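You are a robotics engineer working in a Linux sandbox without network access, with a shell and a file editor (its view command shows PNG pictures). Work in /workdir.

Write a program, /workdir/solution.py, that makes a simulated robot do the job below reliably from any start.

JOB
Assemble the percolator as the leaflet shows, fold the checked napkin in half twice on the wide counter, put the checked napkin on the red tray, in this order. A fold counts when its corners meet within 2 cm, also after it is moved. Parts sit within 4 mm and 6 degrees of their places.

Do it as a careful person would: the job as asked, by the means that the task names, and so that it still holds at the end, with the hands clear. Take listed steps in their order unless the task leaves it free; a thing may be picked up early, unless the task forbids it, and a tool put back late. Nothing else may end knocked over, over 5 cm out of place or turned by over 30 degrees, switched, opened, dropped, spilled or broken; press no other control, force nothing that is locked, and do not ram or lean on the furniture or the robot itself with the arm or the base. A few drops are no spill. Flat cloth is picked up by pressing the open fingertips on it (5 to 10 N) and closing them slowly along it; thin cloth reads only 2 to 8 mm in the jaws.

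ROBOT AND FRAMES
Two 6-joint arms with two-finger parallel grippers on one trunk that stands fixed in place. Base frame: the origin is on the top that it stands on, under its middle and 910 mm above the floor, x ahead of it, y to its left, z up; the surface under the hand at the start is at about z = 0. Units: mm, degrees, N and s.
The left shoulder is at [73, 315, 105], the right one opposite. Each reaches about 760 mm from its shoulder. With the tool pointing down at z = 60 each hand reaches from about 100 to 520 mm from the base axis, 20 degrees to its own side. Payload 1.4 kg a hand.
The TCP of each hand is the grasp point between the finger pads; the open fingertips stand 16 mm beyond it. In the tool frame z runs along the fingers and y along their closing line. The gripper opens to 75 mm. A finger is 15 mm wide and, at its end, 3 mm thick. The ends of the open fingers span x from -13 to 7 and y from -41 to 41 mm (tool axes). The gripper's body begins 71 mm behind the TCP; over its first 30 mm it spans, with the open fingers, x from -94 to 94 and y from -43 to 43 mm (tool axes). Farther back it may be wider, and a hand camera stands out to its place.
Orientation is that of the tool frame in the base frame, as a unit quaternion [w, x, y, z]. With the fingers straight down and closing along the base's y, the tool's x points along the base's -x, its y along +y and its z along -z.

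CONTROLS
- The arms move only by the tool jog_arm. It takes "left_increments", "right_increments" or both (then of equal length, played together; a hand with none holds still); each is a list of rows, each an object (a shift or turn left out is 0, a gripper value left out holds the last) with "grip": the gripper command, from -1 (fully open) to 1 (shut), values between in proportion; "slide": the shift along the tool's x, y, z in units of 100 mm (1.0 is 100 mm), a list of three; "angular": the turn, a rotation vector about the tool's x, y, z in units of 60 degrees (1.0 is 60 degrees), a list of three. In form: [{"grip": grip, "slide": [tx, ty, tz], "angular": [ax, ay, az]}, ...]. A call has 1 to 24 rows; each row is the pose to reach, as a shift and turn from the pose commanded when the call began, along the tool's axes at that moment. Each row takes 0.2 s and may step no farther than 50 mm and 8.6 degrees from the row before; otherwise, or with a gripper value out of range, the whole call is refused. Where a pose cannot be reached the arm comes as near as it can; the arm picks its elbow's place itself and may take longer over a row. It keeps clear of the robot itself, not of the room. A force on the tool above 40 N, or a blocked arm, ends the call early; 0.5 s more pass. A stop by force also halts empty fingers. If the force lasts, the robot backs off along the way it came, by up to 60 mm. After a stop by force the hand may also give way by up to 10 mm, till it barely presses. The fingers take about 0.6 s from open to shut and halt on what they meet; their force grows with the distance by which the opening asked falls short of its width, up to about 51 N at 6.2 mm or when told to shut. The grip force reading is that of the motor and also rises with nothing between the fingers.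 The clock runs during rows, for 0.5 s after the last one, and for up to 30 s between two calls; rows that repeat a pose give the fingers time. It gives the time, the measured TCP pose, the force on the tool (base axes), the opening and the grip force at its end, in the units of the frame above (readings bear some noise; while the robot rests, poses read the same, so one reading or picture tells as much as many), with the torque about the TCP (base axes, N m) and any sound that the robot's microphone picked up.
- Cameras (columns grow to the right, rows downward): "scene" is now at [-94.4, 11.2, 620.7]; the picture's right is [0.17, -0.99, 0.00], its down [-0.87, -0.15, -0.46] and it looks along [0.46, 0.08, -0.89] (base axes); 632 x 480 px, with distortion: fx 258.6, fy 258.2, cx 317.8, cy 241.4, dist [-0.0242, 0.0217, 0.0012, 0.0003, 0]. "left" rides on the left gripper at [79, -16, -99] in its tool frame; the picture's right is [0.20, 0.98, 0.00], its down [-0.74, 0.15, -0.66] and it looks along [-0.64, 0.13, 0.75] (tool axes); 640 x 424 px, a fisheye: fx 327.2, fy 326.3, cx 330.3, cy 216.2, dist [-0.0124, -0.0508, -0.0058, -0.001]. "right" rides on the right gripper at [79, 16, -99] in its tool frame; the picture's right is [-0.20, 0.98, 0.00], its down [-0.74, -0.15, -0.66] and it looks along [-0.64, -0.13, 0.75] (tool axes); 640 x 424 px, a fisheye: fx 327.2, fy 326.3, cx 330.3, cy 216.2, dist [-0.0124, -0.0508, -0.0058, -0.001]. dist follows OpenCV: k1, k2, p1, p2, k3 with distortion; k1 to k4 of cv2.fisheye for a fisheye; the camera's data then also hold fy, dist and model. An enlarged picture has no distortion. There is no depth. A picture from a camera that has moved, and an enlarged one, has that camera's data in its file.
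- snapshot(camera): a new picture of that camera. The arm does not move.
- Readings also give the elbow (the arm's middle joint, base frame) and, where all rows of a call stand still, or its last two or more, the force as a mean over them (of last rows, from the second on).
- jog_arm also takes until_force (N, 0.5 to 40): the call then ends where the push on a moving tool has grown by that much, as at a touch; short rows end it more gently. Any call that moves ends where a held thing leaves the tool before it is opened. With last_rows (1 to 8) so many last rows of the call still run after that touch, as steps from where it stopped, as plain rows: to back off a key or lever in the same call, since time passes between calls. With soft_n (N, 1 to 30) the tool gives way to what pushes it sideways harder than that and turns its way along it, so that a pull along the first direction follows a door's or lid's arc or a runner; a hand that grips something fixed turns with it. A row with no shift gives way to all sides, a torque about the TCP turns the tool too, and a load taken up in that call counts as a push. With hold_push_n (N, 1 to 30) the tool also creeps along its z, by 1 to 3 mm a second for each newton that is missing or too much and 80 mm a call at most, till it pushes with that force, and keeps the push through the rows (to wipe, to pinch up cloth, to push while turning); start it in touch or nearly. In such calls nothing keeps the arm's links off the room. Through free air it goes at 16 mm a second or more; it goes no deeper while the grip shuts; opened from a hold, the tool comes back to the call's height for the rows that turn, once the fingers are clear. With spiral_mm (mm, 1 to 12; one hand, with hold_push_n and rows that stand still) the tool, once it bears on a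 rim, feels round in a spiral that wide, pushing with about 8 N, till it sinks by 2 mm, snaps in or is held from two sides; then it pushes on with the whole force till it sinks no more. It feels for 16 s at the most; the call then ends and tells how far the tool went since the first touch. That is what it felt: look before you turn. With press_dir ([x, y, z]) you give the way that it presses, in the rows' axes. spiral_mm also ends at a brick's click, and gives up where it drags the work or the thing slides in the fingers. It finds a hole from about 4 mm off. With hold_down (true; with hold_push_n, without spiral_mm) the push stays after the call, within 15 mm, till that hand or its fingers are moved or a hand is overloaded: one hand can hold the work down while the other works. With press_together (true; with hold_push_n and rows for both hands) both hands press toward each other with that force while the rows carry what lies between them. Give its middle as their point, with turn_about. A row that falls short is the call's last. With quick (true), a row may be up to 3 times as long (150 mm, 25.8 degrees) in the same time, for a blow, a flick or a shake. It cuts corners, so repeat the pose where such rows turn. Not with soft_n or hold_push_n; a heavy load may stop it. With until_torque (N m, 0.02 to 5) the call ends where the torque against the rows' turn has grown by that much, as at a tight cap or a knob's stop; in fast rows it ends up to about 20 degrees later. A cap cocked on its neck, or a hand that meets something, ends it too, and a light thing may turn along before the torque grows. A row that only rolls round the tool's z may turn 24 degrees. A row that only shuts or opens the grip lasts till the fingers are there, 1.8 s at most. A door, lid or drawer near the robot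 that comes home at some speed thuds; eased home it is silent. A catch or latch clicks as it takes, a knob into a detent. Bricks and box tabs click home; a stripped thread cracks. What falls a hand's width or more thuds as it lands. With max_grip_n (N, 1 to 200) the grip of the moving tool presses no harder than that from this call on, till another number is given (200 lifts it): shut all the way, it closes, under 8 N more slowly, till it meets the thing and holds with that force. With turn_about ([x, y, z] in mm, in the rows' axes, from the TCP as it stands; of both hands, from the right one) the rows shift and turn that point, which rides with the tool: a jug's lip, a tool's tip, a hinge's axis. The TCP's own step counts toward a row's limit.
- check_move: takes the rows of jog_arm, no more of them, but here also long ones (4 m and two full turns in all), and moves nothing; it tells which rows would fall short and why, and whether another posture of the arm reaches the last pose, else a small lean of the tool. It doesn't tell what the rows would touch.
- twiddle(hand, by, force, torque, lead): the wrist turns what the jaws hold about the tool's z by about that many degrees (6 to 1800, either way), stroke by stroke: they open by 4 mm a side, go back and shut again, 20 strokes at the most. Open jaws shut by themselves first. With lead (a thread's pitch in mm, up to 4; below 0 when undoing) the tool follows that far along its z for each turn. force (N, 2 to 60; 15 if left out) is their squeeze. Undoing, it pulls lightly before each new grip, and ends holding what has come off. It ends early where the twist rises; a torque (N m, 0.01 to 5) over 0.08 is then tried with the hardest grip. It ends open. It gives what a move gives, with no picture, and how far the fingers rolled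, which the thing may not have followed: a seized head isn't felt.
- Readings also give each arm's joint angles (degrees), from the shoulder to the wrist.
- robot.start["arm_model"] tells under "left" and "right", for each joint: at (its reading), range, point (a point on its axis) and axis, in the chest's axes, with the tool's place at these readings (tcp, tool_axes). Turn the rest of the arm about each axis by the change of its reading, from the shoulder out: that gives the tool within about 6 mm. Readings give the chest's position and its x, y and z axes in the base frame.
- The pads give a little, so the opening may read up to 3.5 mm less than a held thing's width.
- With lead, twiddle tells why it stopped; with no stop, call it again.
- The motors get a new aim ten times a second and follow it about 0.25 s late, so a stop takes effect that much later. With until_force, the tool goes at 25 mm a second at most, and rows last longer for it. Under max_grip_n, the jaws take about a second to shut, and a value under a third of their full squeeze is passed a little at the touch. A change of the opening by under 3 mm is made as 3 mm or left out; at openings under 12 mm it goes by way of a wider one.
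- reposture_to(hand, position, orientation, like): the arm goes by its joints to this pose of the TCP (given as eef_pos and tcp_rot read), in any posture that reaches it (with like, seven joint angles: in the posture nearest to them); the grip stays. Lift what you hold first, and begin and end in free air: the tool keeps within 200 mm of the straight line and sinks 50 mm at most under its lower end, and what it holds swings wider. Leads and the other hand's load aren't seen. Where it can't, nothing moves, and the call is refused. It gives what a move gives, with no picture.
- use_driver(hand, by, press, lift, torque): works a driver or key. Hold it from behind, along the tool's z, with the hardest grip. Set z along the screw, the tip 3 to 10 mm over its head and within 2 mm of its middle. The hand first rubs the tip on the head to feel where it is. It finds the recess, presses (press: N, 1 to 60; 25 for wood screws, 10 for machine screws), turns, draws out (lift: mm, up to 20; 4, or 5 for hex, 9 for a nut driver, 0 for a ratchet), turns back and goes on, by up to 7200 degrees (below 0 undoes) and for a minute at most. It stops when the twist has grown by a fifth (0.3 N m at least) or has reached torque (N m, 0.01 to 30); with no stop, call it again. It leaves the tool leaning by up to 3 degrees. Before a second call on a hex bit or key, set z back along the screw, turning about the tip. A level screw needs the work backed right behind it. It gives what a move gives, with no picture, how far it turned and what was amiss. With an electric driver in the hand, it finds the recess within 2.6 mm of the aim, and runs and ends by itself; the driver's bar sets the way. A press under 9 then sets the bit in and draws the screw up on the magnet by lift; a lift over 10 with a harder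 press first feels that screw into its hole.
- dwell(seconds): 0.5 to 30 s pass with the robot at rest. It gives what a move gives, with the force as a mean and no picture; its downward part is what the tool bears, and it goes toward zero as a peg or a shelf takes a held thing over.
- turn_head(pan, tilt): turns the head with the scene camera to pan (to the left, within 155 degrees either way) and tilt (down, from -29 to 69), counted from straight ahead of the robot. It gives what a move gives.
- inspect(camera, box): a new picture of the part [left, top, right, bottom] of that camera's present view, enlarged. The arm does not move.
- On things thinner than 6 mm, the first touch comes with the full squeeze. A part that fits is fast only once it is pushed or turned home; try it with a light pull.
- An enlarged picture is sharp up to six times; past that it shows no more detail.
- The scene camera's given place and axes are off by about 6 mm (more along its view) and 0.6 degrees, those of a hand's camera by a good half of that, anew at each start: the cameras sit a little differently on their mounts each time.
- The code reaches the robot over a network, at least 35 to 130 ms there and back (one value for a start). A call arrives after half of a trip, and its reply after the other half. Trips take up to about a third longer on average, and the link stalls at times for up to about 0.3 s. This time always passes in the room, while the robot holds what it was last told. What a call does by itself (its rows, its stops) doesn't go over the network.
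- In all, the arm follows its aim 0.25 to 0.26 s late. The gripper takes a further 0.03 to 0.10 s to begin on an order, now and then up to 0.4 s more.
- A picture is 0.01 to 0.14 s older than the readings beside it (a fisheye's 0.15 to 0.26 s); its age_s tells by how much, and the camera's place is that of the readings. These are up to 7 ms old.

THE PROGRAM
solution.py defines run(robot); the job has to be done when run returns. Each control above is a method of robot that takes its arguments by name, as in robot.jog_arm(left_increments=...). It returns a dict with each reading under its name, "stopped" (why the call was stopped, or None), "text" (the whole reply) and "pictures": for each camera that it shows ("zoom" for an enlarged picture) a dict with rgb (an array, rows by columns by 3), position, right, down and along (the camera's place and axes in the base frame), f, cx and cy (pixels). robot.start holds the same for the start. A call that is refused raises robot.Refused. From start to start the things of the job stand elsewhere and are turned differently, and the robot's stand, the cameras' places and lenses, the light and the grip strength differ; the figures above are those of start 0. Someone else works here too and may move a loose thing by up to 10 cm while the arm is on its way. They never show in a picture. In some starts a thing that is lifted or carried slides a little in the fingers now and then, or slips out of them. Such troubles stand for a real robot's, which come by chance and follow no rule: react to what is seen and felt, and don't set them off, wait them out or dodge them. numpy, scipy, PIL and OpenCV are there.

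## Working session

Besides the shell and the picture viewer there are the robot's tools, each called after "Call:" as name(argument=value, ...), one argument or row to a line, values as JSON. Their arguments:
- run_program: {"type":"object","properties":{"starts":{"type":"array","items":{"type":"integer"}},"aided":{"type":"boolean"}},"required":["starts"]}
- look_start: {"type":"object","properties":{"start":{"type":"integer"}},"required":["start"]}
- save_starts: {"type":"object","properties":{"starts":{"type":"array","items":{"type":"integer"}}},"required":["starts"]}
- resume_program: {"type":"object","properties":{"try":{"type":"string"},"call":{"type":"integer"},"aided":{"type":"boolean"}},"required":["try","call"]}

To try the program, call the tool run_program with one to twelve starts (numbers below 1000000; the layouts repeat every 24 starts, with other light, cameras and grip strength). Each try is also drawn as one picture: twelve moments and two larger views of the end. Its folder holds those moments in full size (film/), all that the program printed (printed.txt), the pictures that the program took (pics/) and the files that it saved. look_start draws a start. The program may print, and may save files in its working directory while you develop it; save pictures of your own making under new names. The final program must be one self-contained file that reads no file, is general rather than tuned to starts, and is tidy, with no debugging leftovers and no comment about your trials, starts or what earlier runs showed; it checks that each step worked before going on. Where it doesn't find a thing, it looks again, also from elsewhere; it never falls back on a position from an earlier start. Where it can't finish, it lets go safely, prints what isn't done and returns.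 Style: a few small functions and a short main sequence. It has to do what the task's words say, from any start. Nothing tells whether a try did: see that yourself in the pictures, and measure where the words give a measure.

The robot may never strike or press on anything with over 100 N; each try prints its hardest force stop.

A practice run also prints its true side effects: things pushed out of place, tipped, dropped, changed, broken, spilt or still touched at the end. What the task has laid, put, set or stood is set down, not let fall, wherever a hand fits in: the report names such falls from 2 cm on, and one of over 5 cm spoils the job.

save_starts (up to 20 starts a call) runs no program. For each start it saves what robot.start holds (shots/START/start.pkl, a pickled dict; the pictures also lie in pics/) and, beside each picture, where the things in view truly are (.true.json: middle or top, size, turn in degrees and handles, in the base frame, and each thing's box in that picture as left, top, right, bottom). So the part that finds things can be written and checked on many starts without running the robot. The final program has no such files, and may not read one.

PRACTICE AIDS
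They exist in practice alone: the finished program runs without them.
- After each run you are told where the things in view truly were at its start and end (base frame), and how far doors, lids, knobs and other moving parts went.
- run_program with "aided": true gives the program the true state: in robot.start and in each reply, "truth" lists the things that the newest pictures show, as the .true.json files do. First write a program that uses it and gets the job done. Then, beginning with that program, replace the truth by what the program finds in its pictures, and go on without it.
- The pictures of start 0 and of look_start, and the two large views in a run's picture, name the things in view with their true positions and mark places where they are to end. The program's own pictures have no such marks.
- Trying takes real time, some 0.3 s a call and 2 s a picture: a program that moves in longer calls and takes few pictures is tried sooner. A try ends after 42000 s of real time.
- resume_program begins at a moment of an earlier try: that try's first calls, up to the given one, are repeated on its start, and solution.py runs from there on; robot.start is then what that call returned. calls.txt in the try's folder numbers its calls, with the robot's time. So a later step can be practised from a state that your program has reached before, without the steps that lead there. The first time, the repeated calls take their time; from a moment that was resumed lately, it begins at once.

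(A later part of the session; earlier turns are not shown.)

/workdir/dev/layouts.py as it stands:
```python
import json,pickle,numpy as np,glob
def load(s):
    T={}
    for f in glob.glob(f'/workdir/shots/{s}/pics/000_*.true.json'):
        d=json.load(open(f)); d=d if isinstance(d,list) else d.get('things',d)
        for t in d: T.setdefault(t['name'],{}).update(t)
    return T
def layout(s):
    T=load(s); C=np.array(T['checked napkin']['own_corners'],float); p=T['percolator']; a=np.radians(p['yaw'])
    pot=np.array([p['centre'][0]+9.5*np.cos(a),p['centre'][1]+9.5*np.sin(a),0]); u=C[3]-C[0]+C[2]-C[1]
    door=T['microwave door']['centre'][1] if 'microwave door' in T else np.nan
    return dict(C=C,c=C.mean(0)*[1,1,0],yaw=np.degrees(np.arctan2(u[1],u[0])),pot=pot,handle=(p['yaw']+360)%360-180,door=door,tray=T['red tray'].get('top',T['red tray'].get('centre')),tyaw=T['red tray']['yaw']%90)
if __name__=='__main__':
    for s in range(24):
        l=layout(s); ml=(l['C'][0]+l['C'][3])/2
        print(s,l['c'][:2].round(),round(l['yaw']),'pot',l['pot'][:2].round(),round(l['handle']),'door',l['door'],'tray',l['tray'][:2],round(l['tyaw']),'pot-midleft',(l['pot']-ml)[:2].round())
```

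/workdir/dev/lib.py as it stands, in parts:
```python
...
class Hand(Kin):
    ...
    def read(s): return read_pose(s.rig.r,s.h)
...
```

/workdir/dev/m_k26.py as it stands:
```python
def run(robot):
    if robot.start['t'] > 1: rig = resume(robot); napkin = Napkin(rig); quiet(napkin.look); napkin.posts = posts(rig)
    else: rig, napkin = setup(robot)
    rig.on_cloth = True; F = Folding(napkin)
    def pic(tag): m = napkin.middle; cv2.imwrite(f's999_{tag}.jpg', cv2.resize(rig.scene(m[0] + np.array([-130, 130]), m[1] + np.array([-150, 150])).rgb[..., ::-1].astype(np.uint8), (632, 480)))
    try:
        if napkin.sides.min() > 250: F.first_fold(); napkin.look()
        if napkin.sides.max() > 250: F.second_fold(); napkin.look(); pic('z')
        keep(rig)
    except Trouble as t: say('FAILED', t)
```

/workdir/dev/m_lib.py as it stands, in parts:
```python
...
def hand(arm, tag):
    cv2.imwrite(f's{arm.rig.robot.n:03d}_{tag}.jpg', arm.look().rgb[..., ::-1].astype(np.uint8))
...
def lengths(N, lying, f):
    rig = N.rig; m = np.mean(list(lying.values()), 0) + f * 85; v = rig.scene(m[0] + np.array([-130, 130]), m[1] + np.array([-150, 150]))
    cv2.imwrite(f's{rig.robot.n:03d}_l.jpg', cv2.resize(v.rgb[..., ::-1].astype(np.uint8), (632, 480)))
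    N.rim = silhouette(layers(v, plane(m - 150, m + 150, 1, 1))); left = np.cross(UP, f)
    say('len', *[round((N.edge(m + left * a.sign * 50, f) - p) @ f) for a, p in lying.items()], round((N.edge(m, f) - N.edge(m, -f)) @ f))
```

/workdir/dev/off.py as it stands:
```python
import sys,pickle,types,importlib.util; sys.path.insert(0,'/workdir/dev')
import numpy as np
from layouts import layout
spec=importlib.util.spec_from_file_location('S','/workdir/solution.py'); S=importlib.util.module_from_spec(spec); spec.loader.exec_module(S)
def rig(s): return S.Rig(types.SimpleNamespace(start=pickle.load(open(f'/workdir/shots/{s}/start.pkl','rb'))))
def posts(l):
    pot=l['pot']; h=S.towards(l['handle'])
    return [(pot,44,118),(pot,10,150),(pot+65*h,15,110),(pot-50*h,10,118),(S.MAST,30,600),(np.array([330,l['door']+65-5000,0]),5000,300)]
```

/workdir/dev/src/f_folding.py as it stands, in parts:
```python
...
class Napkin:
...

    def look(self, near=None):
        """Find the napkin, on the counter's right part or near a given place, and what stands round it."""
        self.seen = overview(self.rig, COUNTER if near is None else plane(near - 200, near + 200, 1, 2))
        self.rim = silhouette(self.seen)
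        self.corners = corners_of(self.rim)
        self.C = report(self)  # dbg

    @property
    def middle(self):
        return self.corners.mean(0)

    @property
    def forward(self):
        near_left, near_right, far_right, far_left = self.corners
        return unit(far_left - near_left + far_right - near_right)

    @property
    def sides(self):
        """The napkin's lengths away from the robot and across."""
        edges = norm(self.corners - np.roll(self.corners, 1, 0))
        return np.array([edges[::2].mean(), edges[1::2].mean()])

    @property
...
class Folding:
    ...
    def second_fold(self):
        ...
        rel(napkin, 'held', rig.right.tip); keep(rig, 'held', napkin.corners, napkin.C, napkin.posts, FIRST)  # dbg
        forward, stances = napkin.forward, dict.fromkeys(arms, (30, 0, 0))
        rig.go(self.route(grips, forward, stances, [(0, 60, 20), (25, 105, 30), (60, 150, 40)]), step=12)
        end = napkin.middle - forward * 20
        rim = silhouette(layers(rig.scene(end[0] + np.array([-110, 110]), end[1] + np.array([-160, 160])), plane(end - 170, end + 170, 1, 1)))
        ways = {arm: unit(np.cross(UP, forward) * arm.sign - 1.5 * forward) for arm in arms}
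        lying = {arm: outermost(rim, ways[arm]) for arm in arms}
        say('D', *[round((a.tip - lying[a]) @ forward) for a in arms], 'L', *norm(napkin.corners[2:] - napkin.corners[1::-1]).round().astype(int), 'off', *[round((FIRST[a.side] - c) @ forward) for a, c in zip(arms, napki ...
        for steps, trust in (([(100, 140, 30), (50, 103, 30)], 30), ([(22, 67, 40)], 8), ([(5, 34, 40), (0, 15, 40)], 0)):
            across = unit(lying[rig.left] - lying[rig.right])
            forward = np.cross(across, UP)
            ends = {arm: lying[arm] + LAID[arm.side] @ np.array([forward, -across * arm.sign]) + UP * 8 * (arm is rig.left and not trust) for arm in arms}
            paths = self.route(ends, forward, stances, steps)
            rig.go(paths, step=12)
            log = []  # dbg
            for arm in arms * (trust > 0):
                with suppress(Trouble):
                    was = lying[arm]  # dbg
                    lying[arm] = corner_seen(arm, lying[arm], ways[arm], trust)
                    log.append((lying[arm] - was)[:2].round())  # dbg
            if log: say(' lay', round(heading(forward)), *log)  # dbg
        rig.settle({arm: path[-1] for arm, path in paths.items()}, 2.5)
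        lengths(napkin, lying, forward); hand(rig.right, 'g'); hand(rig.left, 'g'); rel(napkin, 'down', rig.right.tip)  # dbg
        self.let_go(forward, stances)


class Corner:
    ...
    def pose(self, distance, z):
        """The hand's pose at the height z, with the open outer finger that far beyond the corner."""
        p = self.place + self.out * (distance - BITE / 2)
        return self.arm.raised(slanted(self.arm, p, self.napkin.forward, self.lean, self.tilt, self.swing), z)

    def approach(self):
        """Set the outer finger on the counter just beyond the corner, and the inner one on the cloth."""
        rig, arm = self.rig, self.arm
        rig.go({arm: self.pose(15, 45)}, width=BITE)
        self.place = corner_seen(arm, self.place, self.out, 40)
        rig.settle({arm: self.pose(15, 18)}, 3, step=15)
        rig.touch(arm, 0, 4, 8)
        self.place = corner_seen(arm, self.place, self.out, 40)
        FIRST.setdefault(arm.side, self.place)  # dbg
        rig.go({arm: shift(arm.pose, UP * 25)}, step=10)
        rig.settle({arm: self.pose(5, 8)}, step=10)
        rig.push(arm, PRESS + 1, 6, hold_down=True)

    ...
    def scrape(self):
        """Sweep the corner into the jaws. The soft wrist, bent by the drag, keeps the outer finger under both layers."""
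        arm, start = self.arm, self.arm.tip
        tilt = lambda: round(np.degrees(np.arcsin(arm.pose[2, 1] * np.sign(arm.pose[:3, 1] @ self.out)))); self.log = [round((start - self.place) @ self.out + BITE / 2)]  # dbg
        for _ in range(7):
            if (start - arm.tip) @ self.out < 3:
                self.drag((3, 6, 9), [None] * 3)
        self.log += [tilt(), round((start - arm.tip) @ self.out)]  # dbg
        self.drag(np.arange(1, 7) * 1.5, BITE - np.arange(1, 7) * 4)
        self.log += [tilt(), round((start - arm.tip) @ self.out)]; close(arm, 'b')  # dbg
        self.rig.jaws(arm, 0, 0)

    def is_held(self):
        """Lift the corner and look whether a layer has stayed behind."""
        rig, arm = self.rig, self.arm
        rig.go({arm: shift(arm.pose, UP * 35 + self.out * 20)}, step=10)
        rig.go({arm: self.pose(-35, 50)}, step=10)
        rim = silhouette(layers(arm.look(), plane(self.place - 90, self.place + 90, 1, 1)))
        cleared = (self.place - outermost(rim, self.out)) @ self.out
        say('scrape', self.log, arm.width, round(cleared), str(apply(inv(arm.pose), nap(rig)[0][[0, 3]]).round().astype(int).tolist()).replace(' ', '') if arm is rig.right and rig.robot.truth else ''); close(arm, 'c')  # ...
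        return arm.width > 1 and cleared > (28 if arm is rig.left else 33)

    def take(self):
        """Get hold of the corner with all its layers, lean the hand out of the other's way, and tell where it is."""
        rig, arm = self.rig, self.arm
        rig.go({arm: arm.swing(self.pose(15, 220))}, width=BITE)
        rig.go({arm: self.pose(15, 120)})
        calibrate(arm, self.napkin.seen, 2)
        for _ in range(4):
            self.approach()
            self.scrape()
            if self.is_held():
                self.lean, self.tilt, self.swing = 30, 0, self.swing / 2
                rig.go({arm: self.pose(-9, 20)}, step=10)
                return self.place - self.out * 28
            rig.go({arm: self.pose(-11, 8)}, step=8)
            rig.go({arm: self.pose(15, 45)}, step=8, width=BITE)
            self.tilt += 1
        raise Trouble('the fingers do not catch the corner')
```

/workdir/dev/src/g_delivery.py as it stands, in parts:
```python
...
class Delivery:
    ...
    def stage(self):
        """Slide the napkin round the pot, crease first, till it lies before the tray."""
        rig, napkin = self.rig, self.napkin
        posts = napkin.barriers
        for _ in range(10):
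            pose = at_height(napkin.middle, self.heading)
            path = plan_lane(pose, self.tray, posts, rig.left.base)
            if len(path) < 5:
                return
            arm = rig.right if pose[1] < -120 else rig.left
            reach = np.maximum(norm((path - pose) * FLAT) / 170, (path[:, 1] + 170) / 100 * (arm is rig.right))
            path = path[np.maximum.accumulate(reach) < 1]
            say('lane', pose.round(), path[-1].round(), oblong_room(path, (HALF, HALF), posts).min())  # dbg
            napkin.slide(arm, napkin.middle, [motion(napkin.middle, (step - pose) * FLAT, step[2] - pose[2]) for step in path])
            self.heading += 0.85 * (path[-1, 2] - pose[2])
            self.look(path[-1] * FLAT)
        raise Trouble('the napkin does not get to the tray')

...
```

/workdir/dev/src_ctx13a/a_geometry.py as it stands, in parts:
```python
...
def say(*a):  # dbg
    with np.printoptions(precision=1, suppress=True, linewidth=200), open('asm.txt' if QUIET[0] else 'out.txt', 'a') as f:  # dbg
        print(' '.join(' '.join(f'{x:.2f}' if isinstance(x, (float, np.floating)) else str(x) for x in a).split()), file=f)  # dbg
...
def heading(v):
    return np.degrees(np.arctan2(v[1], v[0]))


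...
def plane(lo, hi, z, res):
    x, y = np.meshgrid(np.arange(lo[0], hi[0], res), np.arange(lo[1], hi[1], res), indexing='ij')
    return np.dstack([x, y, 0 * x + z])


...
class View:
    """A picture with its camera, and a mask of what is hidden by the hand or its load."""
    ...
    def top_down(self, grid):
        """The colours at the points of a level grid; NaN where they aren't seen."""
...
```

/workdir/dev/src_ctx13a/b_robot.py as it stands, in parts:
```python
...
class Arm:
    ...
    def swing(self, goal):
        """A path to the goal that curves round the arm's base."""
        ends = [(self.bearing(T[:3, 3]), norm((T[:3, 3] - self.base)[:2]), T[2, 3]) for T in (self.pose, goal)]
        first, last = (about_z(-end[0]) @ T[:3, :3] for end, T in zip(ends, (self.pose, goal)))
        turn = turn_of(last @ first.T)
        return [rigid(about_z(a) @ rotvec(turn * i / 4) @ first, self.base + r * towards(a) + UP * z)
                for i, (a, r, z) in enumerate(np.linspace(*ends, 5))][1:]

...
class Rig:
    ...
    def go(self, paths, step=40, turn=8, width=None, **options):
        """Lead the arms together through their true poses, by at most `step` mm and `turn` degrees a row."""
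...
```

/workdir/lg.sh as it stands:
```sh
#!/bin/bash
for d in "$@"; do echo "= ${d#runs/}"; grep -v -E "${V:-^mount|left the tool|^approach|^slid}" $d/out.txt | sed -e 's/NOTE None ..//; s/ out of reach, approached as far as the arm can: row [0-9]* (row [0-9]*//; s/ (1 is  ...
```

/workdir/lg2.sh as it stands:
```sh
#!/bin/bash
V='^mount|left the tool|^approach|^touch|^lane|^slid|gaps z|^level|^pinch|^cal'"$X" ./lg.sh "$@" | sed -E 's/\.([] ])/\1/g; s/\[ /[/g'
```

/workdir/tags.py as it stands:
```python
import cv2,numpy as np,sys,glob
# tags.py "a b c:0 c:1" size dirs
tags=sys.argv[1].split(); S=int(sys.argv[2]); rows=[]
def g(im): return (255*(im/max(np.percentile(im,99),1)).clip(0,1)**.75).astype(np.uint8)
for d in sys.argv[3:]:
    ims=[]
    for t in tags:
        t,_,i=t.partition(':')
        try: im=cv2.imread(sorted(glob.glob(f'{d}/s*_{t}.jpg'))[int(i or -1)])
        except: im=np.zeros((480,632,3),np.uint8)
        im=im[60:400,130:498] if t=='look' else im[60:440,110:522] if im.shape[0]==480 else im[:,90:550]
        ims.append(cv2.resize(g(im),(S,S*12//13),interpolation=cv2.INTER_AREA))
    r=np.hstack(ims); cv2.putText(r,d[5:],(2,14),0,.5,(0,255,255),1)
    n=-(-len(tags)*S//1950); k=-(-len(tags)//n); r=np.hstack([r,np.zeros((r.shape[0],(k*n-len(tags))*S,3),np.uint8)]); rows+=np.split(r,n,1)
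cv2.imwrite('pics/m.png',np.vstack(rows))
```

View /workdir/pics/m.png

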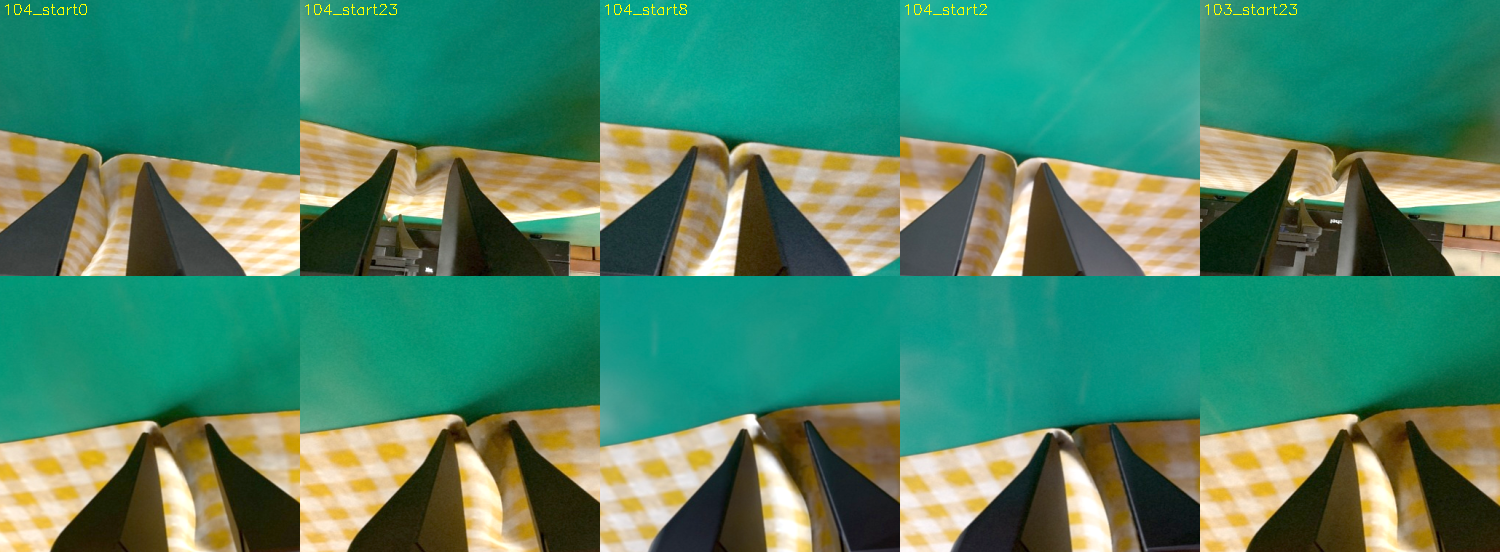

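```bash
cd /workdir && for s in 0 23 8; do grep -B2 "^stances" runs/104_start$s/out.txt | head -1; done; ls runs/104_start0/pics | sed -n '14,30p' | tr '\n' ' '; ls dev/*.py | tr '\n' ' ' | cut -c1-900; head -c 500 runs/104_start0/pics/$(ls runs/104_start0/pics | grep zoom.json | head -1)
```

```text
look [ 405. -169.] -14 [323. 327.] gaps z 12 # 85
look [ 410. -168.] -13 [332. 326.] gaps z 18 # 64
look [ 297. -219.] 21 [332. 342.] gaps z 4 # 71
012_left.png 016_zoom.json 016_zoom.png 017_zoom.json 017_zoom.png 018_zoom.json 018_zoom.png 022_right.json 022_right.png 074_zoom.json 074_zoom.png 077_right.json 077_right.png 102_zoom.json 102_zoom.png 106_right.json 106_right.png dev/asm.py dev/base.py dev/build.py dev/calls.py dev/cam.py dev/dims.py dev/ed.py dev/errs.py dev/fing.py dev/kin.py dev/layouts.py dev/lib.py dev/m_asm.py dev/m_c1.py dev/m_c2.py dev/m_f1.py dev/m_f2.py dev/m_k1.py dev/m_k10.py dev/m_k11.py dev/m_k12.py dev/m_k13.py dev/m_k14.py dev/m_k15.py dev/m_k16.py dev/m_k17.py dev/m_k18.py dev/m_k19.py dev/m_k2.py dev/m_k20.py dev/m_k21.py dev/m_k22.py dev/m_k23.py dev/m_k24.py dev/m_k25.py dev/m_k26.py dev/m_k3.py dev/m_k4.py dev/m_k5.py dev/m_k6.py dev/m_k7.py dev/m_k8.py dev/m_k9.py dev/m_lib.py dev/m_p1.py dev/m_t.py dev/off.py dev/ov.py dev/parts.py dev/play.py dev/pnp.py dev/pnp2.py dev/reg.py dev/rig.py dev/rings.py dev/t1.py dev/t10.py dev/t2.py dev/t3.py dev/t4.py dev/t5.py dev/t6.py dev/t7.py dev/t8.py dev/t9.py dev/tune.py dev/tune2.py 
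{"position": [-94.4, 11.2, 620.7], "right": [0.1682, -0.9857, 0.0], "down": [-0.8733, -0.1491, -0.4637], "along": [0.4571, 0.078, -0.886], "f": 640.5, "cx": 62.7, "cy": 263.2, "age_s": 0.044}
```

```bash
cd /workdir && python3 - <<'EOF'
import cv2,numpy as np
ims=[cv2.imread(f'runs/104_start{s}/s{n:03d}_look.jpg')[20:440,60:580] for s,n in ((0,85),(23,64),(8,71))]
cv2.imwrite('pics/m.png',np.hstack(ims))
EOF
```

```text
(no output)
```

View /workdir/pics/m.png

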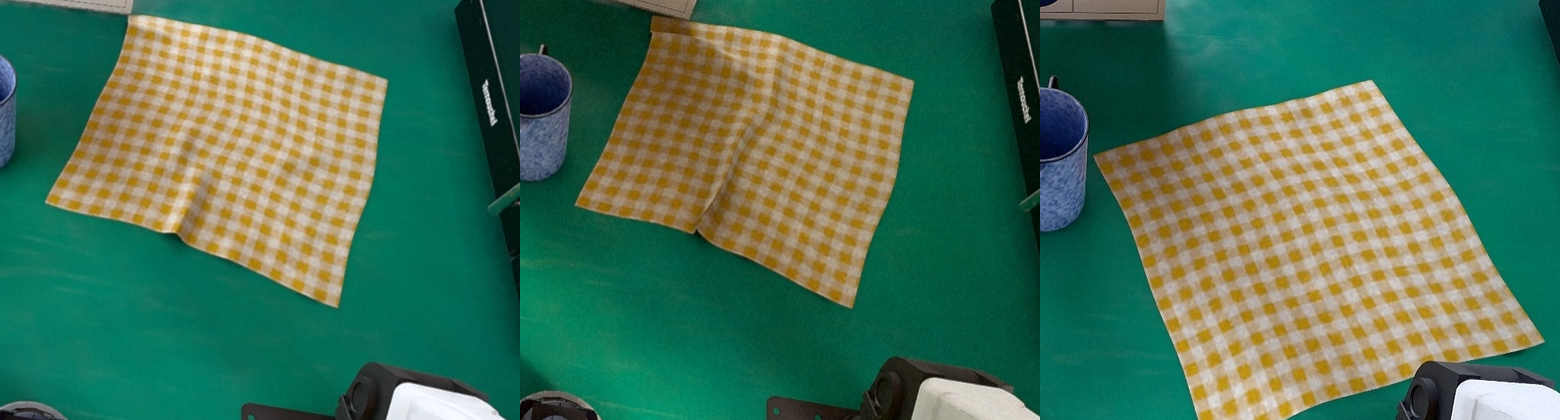

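```bash
cd /workdir/dev && cat > t11.py <<'EOF'
from off import *
from layouts import load
import cv2,json
for s in (0,8,23):
    T=load(s)
    for k in ('microwave door','percolator leaflet'):
        if k in T: print(s,{a:b for a,b in T[k].items() if a not in('box','name')})
print([(s,load(s)['microwave door']['centre'][0],*np.round(load(s).get('percolator leaflet',{}).get('centre',[0,0])[:2]).astype(int).tolist()) for s in range(24)])
ims=[]
for d in ('104_start23','104_start8'):
    import glob
    fs=sorted(glob.glob(f'/workdir/runs/{d}/pics/*_zoom.json')); j=json.load(open(fs[0])); j['rgb']=cv2.imread(fs[0][:-4]+'png')
    v=S.View(j); g=S.plane((0,-650),(700,200),0,1); im=np.nan_to_num(v.top_down(g)).astype(np.uint8); im[::100]=255; im[:,50::100]=255; ims.append(im[::-1,::-1])
cv2.imwrite('/workdir/pics/m.png',np.hstack(ims))
EOF
python3 t11.py | tr -d ' '
```

```text
0{'centre':[481.0,-493.0,144.0],'handles':[[321.0,-441.0,144.0]],'moves':'turns','axis':[0.0,0.0,-1.0],'pivot':[668.0,-479.0,138.0],'now':0.0,'shut_open':[0.0,100.0]}
8{'centre':[431.0,-543.0,144.0],'handles':[[271.0,-491.0,144.0]],'moves':'turns','axis':[0.0,0.0,-1.0],'pivot':[618.0,-529.0,138.0],'now':0.0,'shut_open':[0.0,100.0]}
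8{'centre':[671.0,124.0,133.0],'size':[420.0,193.0,265.0],'yaw':-88.0,'tilt':0,'foot_top_z':[0.0,265.0]}
23{'centre':[481.0,-493.0,144.0],'handles':[[321.0,-441.0,144.0]],'moves':'turns','axis':[0.0,0.0,-1.0],'pivot':[668.0,-479.0,138.0],'now':0.0,'shut_open':[0.0,100.0]}
23{'centre':[717.0,97.0,133.0],'size':[420.0,193.0,265.0],'yaw':-101.0,'tilt':0,'foot_top_z':[0.0,265.0]}
[(0,481.0,0,0),(1,481.0,699,154),(2,481.0,741,104),(3,481.0,0,0),(4,481.0,0,0),(5,481.0,0,0),(6,481.0,0,0),(7,481.0,659,262),(8,431.0,671,124),(9,481.0,0,0),(10,481.0,0,0),(11,481.0,710,234),(12,481.0,723,89),(13,481.0,0,0),(14,481.0,737,-13),(15,481.0,0,0),(16,431.0,646,113),(17,481.0,708,161),(18,481.0,680,210),(19,481.0,654,266),(20,481.0,692,249),(21,481.0,683,84),(22,481.0,0,0),(23,481.0,717,97)]
```

View /workdir/pics/m.png

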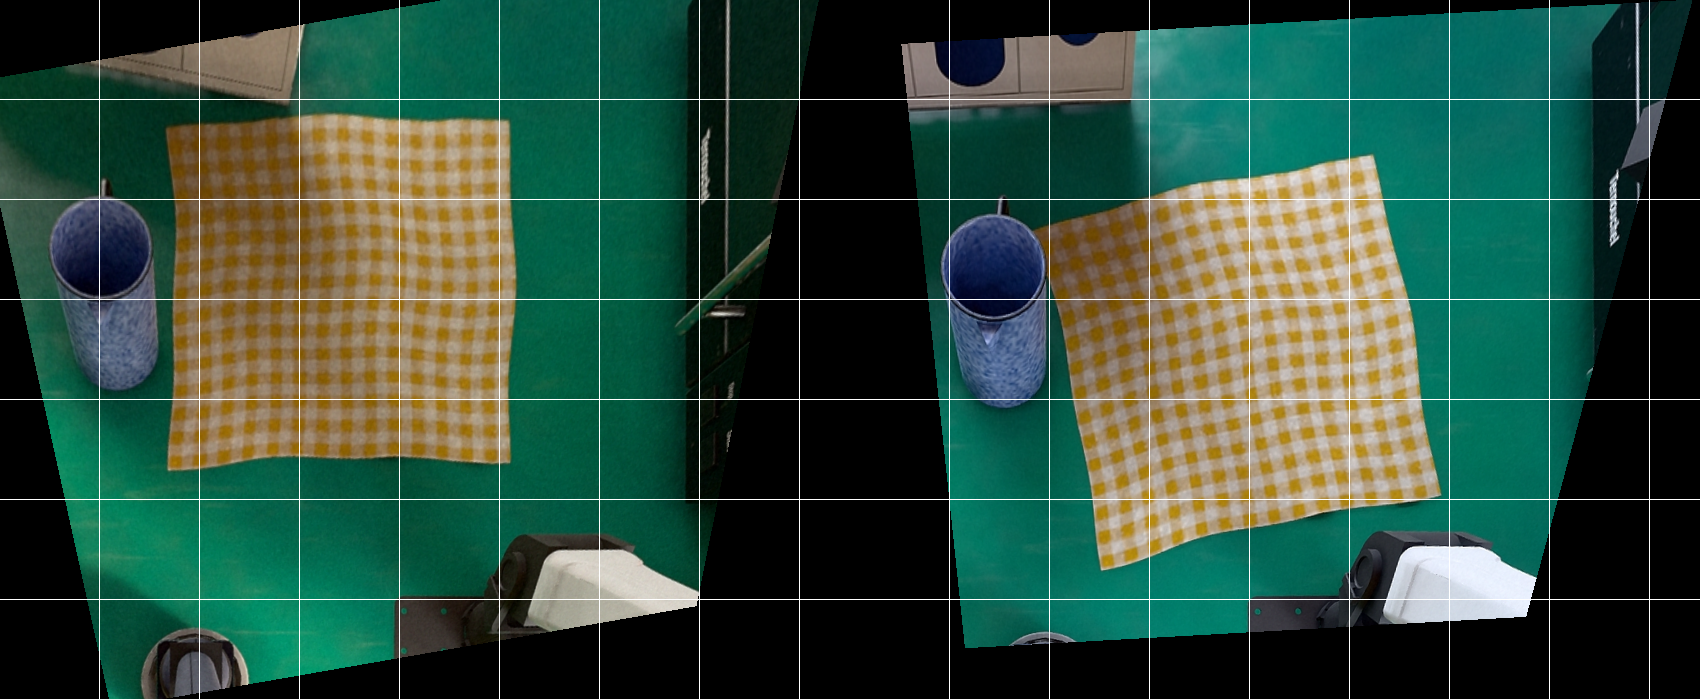

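```bash
cd /workdir; sed -n '/^scrape/,$p' runs/104_start2/out.txt | grep -v "^scrape" | cut -c1-100 | tr '\n' ';'; python3 tags.py "b:0 c:0 b:1 c:1 b:2 c:2 b:3 c:3 b:4 c:4 b:5 c:5" 300 runs/104_start2
```

```text
touch right 0.19;touch left 1.59;touch left 0.35;touch left -0.05;touch left -0.96;FAILED the fingers do not catch the corner;
```

View /workdir/pics/m.png

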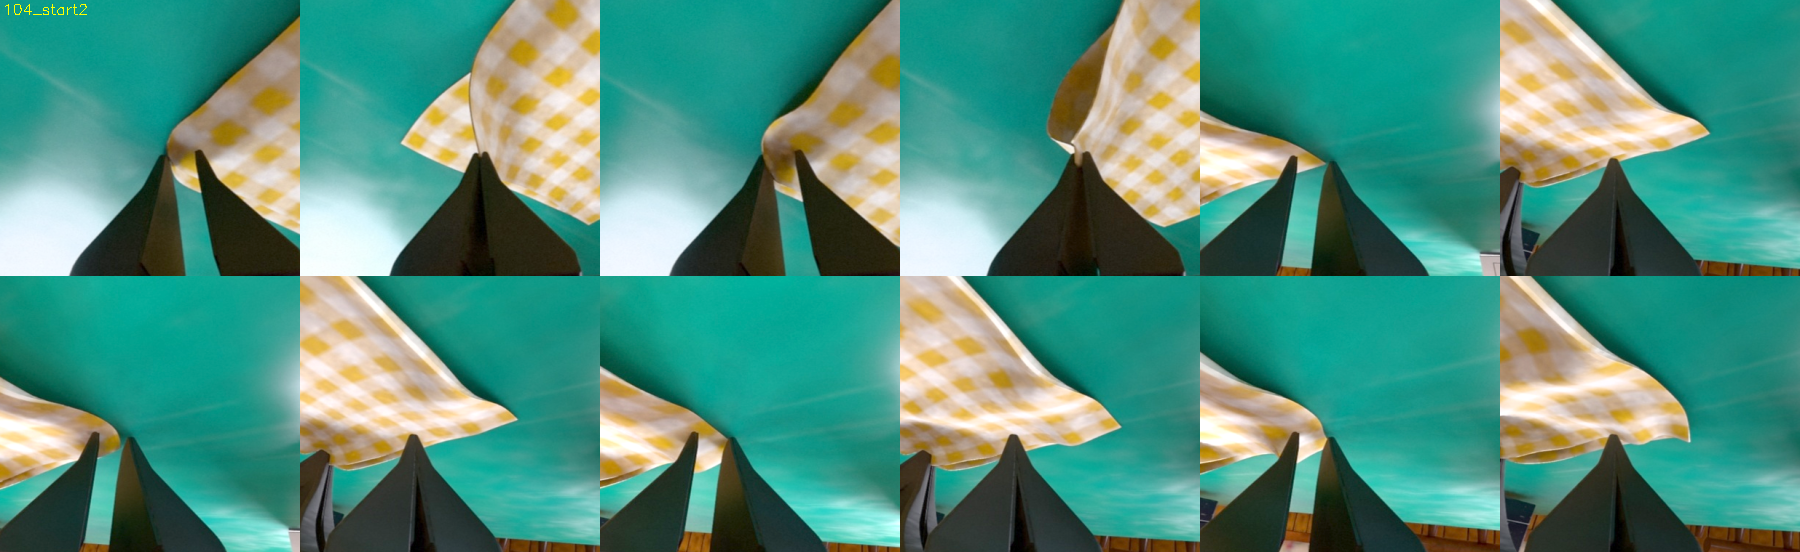

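```bash
cd /workdir && python3 - <<'EOF'
p='dev/src/f_folding.py'; s=open(p).read()
s=s.replace('''        tilt = lambda: round(np.degrees(np.arcsin(arm.pose[2, 1] * np.sign(arm.pose[:3, 1] @ self.out)))); self.log''','''        tilt = lambda: round(self.slope); self.log''')
s=s.replace('''        for _ in range(7):
            if (start - arm.tip) @ self.out < 3:
''','''        for _ in range(10):
            if (start - arm.tip) @ self.out < (3 if self.slope > -3.7 else 14):
''')
s=s.replace('''    def approach(self):
        """Set the outer''','''    @property
    def slope(self):
        """The tilt that the hand really has; it nears zero as the inner finger comes down on the cloth."""
        closing = self.arm.pose[:3, 1]
        return np.degrees(np.arcsin(closing[2] * np.sign(closing @ self.out)))

    def approach(self):
        """Set the outer''')
s=s.replace("return arm.width > 1 and cleared > (28 if arm is rig.left else 33)","return arm.width > 0.5 and cleared > (27 if arm is rig.left else 32)")
s=s.replace('''                rig.go({arm: self.pose(-9, 20)}, step=10)
                return self.place - self.out * 28
''','''                rig.go({arm: self.pose(-9, 20)}, step=10)
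                return self.place - self.out * 28
''').replace("self.lean, self.tilt, self.swing = 30, 0, self.swing / 2","self.place, self.lean, self.tilt, self.swing = home, 30, 0, self.swing / 2").replace('''        rig, arm = self.rig, self.arm
        rig.go({arm: arm.swing(self.pose(15, 220))}''','''        rig, arm, home = self.rig, self.arm, self.place
        rig.go({arm: arm.swing(self.pose(15, 220))}''')
s=s.replace("(([(100, 140, 30), (50, 103, 30)], 30), ([(22, 67, 40)], 8), ([(5, 34, 40), (0, 15, 40)], 0))","(([(120, 145, 30), (90, 120, 30)], 30), ([(65, 105, 30)], 15), ([(45, 95, 30)], 12), ([(22, 67, 40)], 8), ([(5, 34, 40), (0, 15, 40)], 0))")
s=s.replace("if log: say(' lay', round(heading(forward)), *log)  # dbg","if log: LOG.append(f'{heading(forward):.0f}' + str(np.array(log, int).tolist()).replace(' ', '')); hand(rig.left, 't')  # dbg").replace("        lengths(napkin, lying, forward);","        say('lay', *LOG); lengths(napkin, lying, forward);")
open(p,'w').write(s)
open('dev/m_lib.py','a').write('LOG = []\n')
EOF
python3 dev/build.py dev/m_k26.py
```

```text
1556 lines
```

Call:
resume_program(
  try="104_start2",
  call=162,
  aided=true,
)

```text
start 2: the program ran to its end; ended at 308 s after 81 calls; force stops 0; side effects: none; picture: runs/105_start2/film.png
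truly, at the start (base frame, mm): percolator middle [431.0, 58.0, 58.0], turned 157.0 degrees; pump stem middle [255.0, 235.0, 56.0], turned 179.0 degrees; coil spring middle [320.0, 289.0, 12.0], turned 179.0 degrees; coffee strainer middle [381.0, 226.0, 22.0], turned 179.0 degrees; spreader disc middle [383.0, 358.0, 10.0], turned 179.0 degrees; percolator lid middle [259.0, 353.0, 24.0], turned 179.0 degrees; checked napkin middle [412.0, -269.0, 0.0], its own corners [[240.0, -87.0, 1.0], [234.0, -430.0, 1.0], [575.0, -442.0, 1.0], [582.0, -100.0, 1.0]], 100% lying open; wide counter top [400.0, 20.0, 0.0], turned -90.0 degrees; red tray top [316.0, 294.0, 4.0], turned 179.0 degrees; red tray middle [316.0, 294.0, 6.0], turned 179.0 degrees; microwave door middle [481.0, -543.0, 144.0], turned to 0.0 degrees (shut 0.0, open 100.0); microwave time dial middle [236.0, -518.0, 149.0], turned to 0.0 degrees (shut 0.0, open 330.0); microwave stop button middle [258.0, -527.0, 47.0], slid to -0.0 (shut 0.0, open 2.0); microwave start button middle [214.0, -527.0, 47.0], slid to -0.0 (shut 0.0, open 2.0); percolator leaflet middle [741.0, 104.0, 133.0], turned -89.0 degrees; splint basket middle [630.0, 630.0, 43.0], turned -180.0 degrees
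truly, at the end (base frame, mm): percolator middle [431.0, 58.0, 58.0], turned 157.0 degrees; pump stem middle [255.0, 235.0, 56.0], turned 179.0 degrees; coil spring middle [320.0, 289.0, 12.0], turned 179.0 degrees; coffee strainer middle [381.0, 226.0, 22.0], turned 179.0 degrees; spreader disc middle [383.0, 358.0, 10.0], turned 179.0 degrees; percolator lid middle [259.0, 353.0, 24.0], turned 179.0 degrees; checked napkin middle [339.0, -162.0, 5.0], its own corners [[300.0, -249.0, 6.0], [309.0, -280.0, 1.0], [300.0, -280.0, 2.0], [296.0, -247.0, 6.0]], 29% lying open; wide counter top [400.0, 20.0, 0.0], turned -90.0 degrees; red tray top [316.0, 294.0, 4.0], turned 179.0 degrees; microwave time dial middle [236.0, -518.0, 149.0], turned to 0.0 degrees (shut 0.0, open 330.0); microwave door middle [481.0, -543.0, 144.0], turned to 0.0 degrees (shut 0.0, open 100.0); red tray middle [316.0, 294.0, 6.0], turned 179.0 degrees; microwave stop button middle [258.0, -527.0, 47.0], slid to -0.0 (shut 0.0, open 2.0); microwave start button middle [214.0, -527.0, 47.0], slid to -0.0 (shut 0.0, open 2.0)
truly, parts that move: microwave door turns from 0 (shut) to 100 (open) degrees: 0 at the start, 0 to 0 on the way, 0 at the end; microwave time dial turns from 0 (shut) to 330 (open) degrees: 0 at the start, 0 to 0 on the way, 0 at the end; microwave stop button slides from 0 (shut) to 2 (open) mm: -0 at the start, -0 to -0 on the way, -0 at the end; microwave start button slides from 0 (shut) to 2 (open) mm: -0 at the start, -0 to -0 on the way, -0 at the end; microwave turntable turns from 0 (shut) to 90 (open) degrees: 0 at the start, 0 to 0 on the way, 0 at the end; toaster cancel button slides from 0 (shut) to 2 (open) mm: -0 at the start, -0 to -0 on the way, -0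 at the end; toaster browning dial turns from 0 (shut) to 250 (open) degrees: 100 at the start, 100 to 100 on the way, 100 at the end
```

Call:
resume_program(
  try="103_start7",
  call=217,
  aided=true,
)

```text
start 7: the program ran to its end; ended at 377 s after 81 calls; force stops 0; side effects: none; picture: runs/106_start7/film.png
truly, at the start (base frame, mm): percolator middle [326.0, 106.0, 58.0], turned -173.0 degrees; pump stem middle [414.0, 278.0, 56.0], turned -81.0 degrees; coil spring middle [348.0, 333.0, 12.0], turned -81.0 degrees; coffee strainer middle [400.0, 404.0, 22.0], turned -81.0 degrees; spreader disc middle [270.0, 384.0, 10.0], turned -81.0 degrees; percolator lid middle [297.0, 262.0, 24.0], turned -81.0 degrees; checked napkin middle [375.0, -177.0, 0.0], its own corners [[173.0, -30.0, 1.0], [229.0, -368.0, 1.0], [568.0, -318.0, 1.0], [511.0, 20.0, 1.0]], 100% lying open; wide counter top [400.0, 70.0, 0.0], turned -90.0 degrees; red tray top [345.0, 328.0, 4.0], turned -81.0 degrees; red tray middle [345.0, 328.0, 6.0], turned -81.0 degrees; microwave door middle [481.0, -493.0, 144.0], turned to 0.0 degrees (shut 0.0, open 100.0); microwave time dial middle [236.0, -468.0, 149.0], turned to 0.0 degrees (shut 0.0, open 330.0); microwave stop button middle [258.0, -477.0, 47.0], slid to -0.0 (shut 0.0, open 2.0); percolator leaflet middle [659.0, 262.0, 133.0], turned -88.0 degrees; microwave start button middle [214.0, -477.0, 47.0], slid to -0.0 (shut 0.0, open 2.0); microwave turntable middle [472.0, -663.0, 49.0], turned to 0.0 degrees (shut 0.0, open 90.0)
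truly, at the end (base frame, mm): percolator middle [326.0, 106.0, 58.0], turned -173.0 degrees; pump stem middle [414.0, 278.0, 56.0], turned -81.0 degrees; coil spring middle [348.0, 333.0, 12.0], turned -81.0 degrees; coffee strainer middle [400.0, 404.0, 22.0], turned -81.0 degrees; spreader disc middle [270.0, 384.0, 10.0], turned -81.0 degrees; percolator lid middle [297.0, 262.0, 24.0], turned -81.0 degrees; checked napkin middle [312.0, -157.0, 5.0], its own corners [[353.0, -223.0, 5.0], [301.0, -265.0, 1.0], [296.0, -265.0, 2.0], [327.0, -234.0, 11.0]], 24% lying open; wide counter top [400.0, 70.0, 0.0], turned -90.0 degrees; red tray top [345.0, 328.0, 4.0], turned -81.0 degrees; microwave time dial middle [236.0, -468.0, 149.0], turned to 0.0 degrees (shut 0.0, open 330.0); microwave door middle [481.0, -493.0, 144.0], turned to 0.0 degrees (shut 0.0, open 100.0); microwave stop button middle [258.0, -477.0, 47.0], slid to -0.0 (shut 0.0, open 2.0); microwave start button middle [214.0, -477.0, 47.0], slid to -0.0 (shut 0.0, open 2.0); red tray middle [345.0, 328.0, 6.0], turned -81.0 degrees; glass dish middle [425.0, -678.0, 296.0], turned 180.0 degrees; percolator leaflet middle [659.0, 262.0, 133.0], turned -88.0 degrees
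truly, parts that move: microwave door turns from 0 (shut) to 100 (open) degrees: 0 at the start, 0 to 0 on the way, 0 at the end; microwave time dial turns from 0 (shut) to 330 (open) degrees: 0 at the start, 0 to 0 on the way, 0 at the end; microwave stop button slides from 0 (shut) to 2 (open) mm: -0 at the start, -0 to -0 on the way, -0 at the end; microwave start button slides from 0 (shut) to 2 (open) mm: -0 at the start, -0 to -0 on the way, -0 at the end; microwave turntable turns from 0 (shut) to 90 (open) degrees: 0 at the start, 0 to 0 on the way, 0 at the end; toaster cancel button slides from 0 (shut) to 2 (open) mm: -0 at the start, -0 to -0 on the way, -0 at the end; toaster browning dial turns from 0 (shut) to 250 (open) degrees: 100 at the start, 100 to 100 on the way, 100 at the end
```

```bash
cd /workdir && X='|^arr' ./lg2.sh runs/10[56]*; python3 tags.py "c:-1 t:0 t:2 g:0 g:1 l z" 275 runs/10[56]*
```

```text
= 105_start2
scrape [5, -2, 7, -3, 19] 1.60 50 [[-2,3,17],[7,3,12]]
scrape [4, -3, 12, -6, 41] 1.60 43
held [[25,21,21],[28,12,20],[342,-9,0],[351,-4,1]] [25 18 21] # 51
D 231 217 L 350 333 off 0 3 z 149 154
lay 2[[10,3],[-25,-5]] 15[[10,3]] 19[[-3,10]] 19[[1,7]]
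len 179 161 108
down [[157,71,8],[155,61,9],[154,23,0],[164,22,2]] [154 68 16] # 76
look [349 -169] 25 [182 166] gaps 33 31 4 9 36 33 [[5,14],[0,-18],[-8,-14],[3,18]] z 28 # 80
= 106_start7
scrape [5, -2, 8, -3, 21] 1.70 51 [[18,1,12],[23,2,7]]
left hand: the arm can't take that pose from this posture; short by 4.0 mm and 0.0 degrees)"]
scrape [4, -2, 4, -5, 36] 2.10 41
held [[26,13,27],[28,6,28],[337,3,0],[342,5,1]] [26 18 21] # 51
D 219 224 L 332 328 off 0 -1 z 146 150
lay 9[[9,3],[-23,0]] 20[[1,-1],[-4,-4]] 22[[-1,-1],[-3,-2]] 23[[4,-1],[-1,-2]]
len 149 120 94
down [[159,28,19],[157,21,20],[162,0,0],[168,1,1]] [153 28 14] # 76
look [336 -150] 26 [145 164] gaps 67 71 29 5 42 45 [[41,7],[-24,-9],[-29,-6],[13,8]] z 26 # 80
```

View /workdir/pics/m.png

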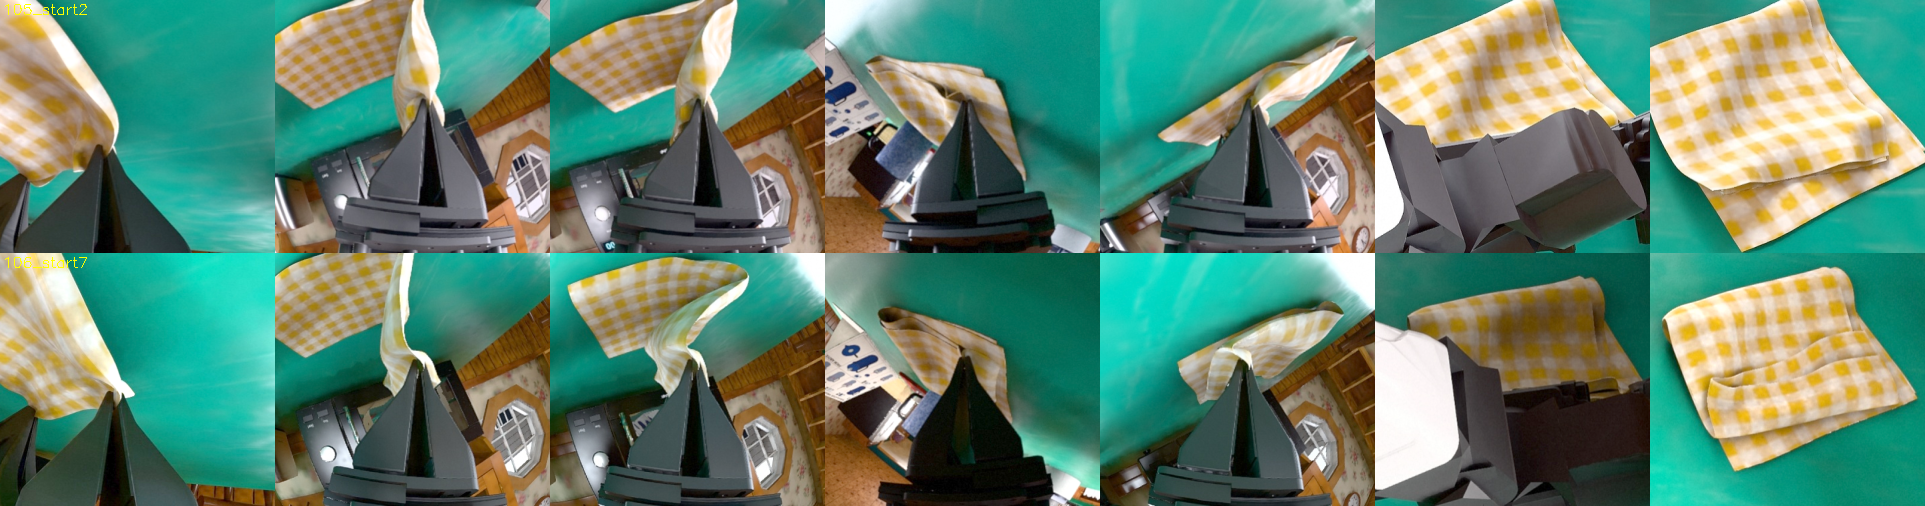

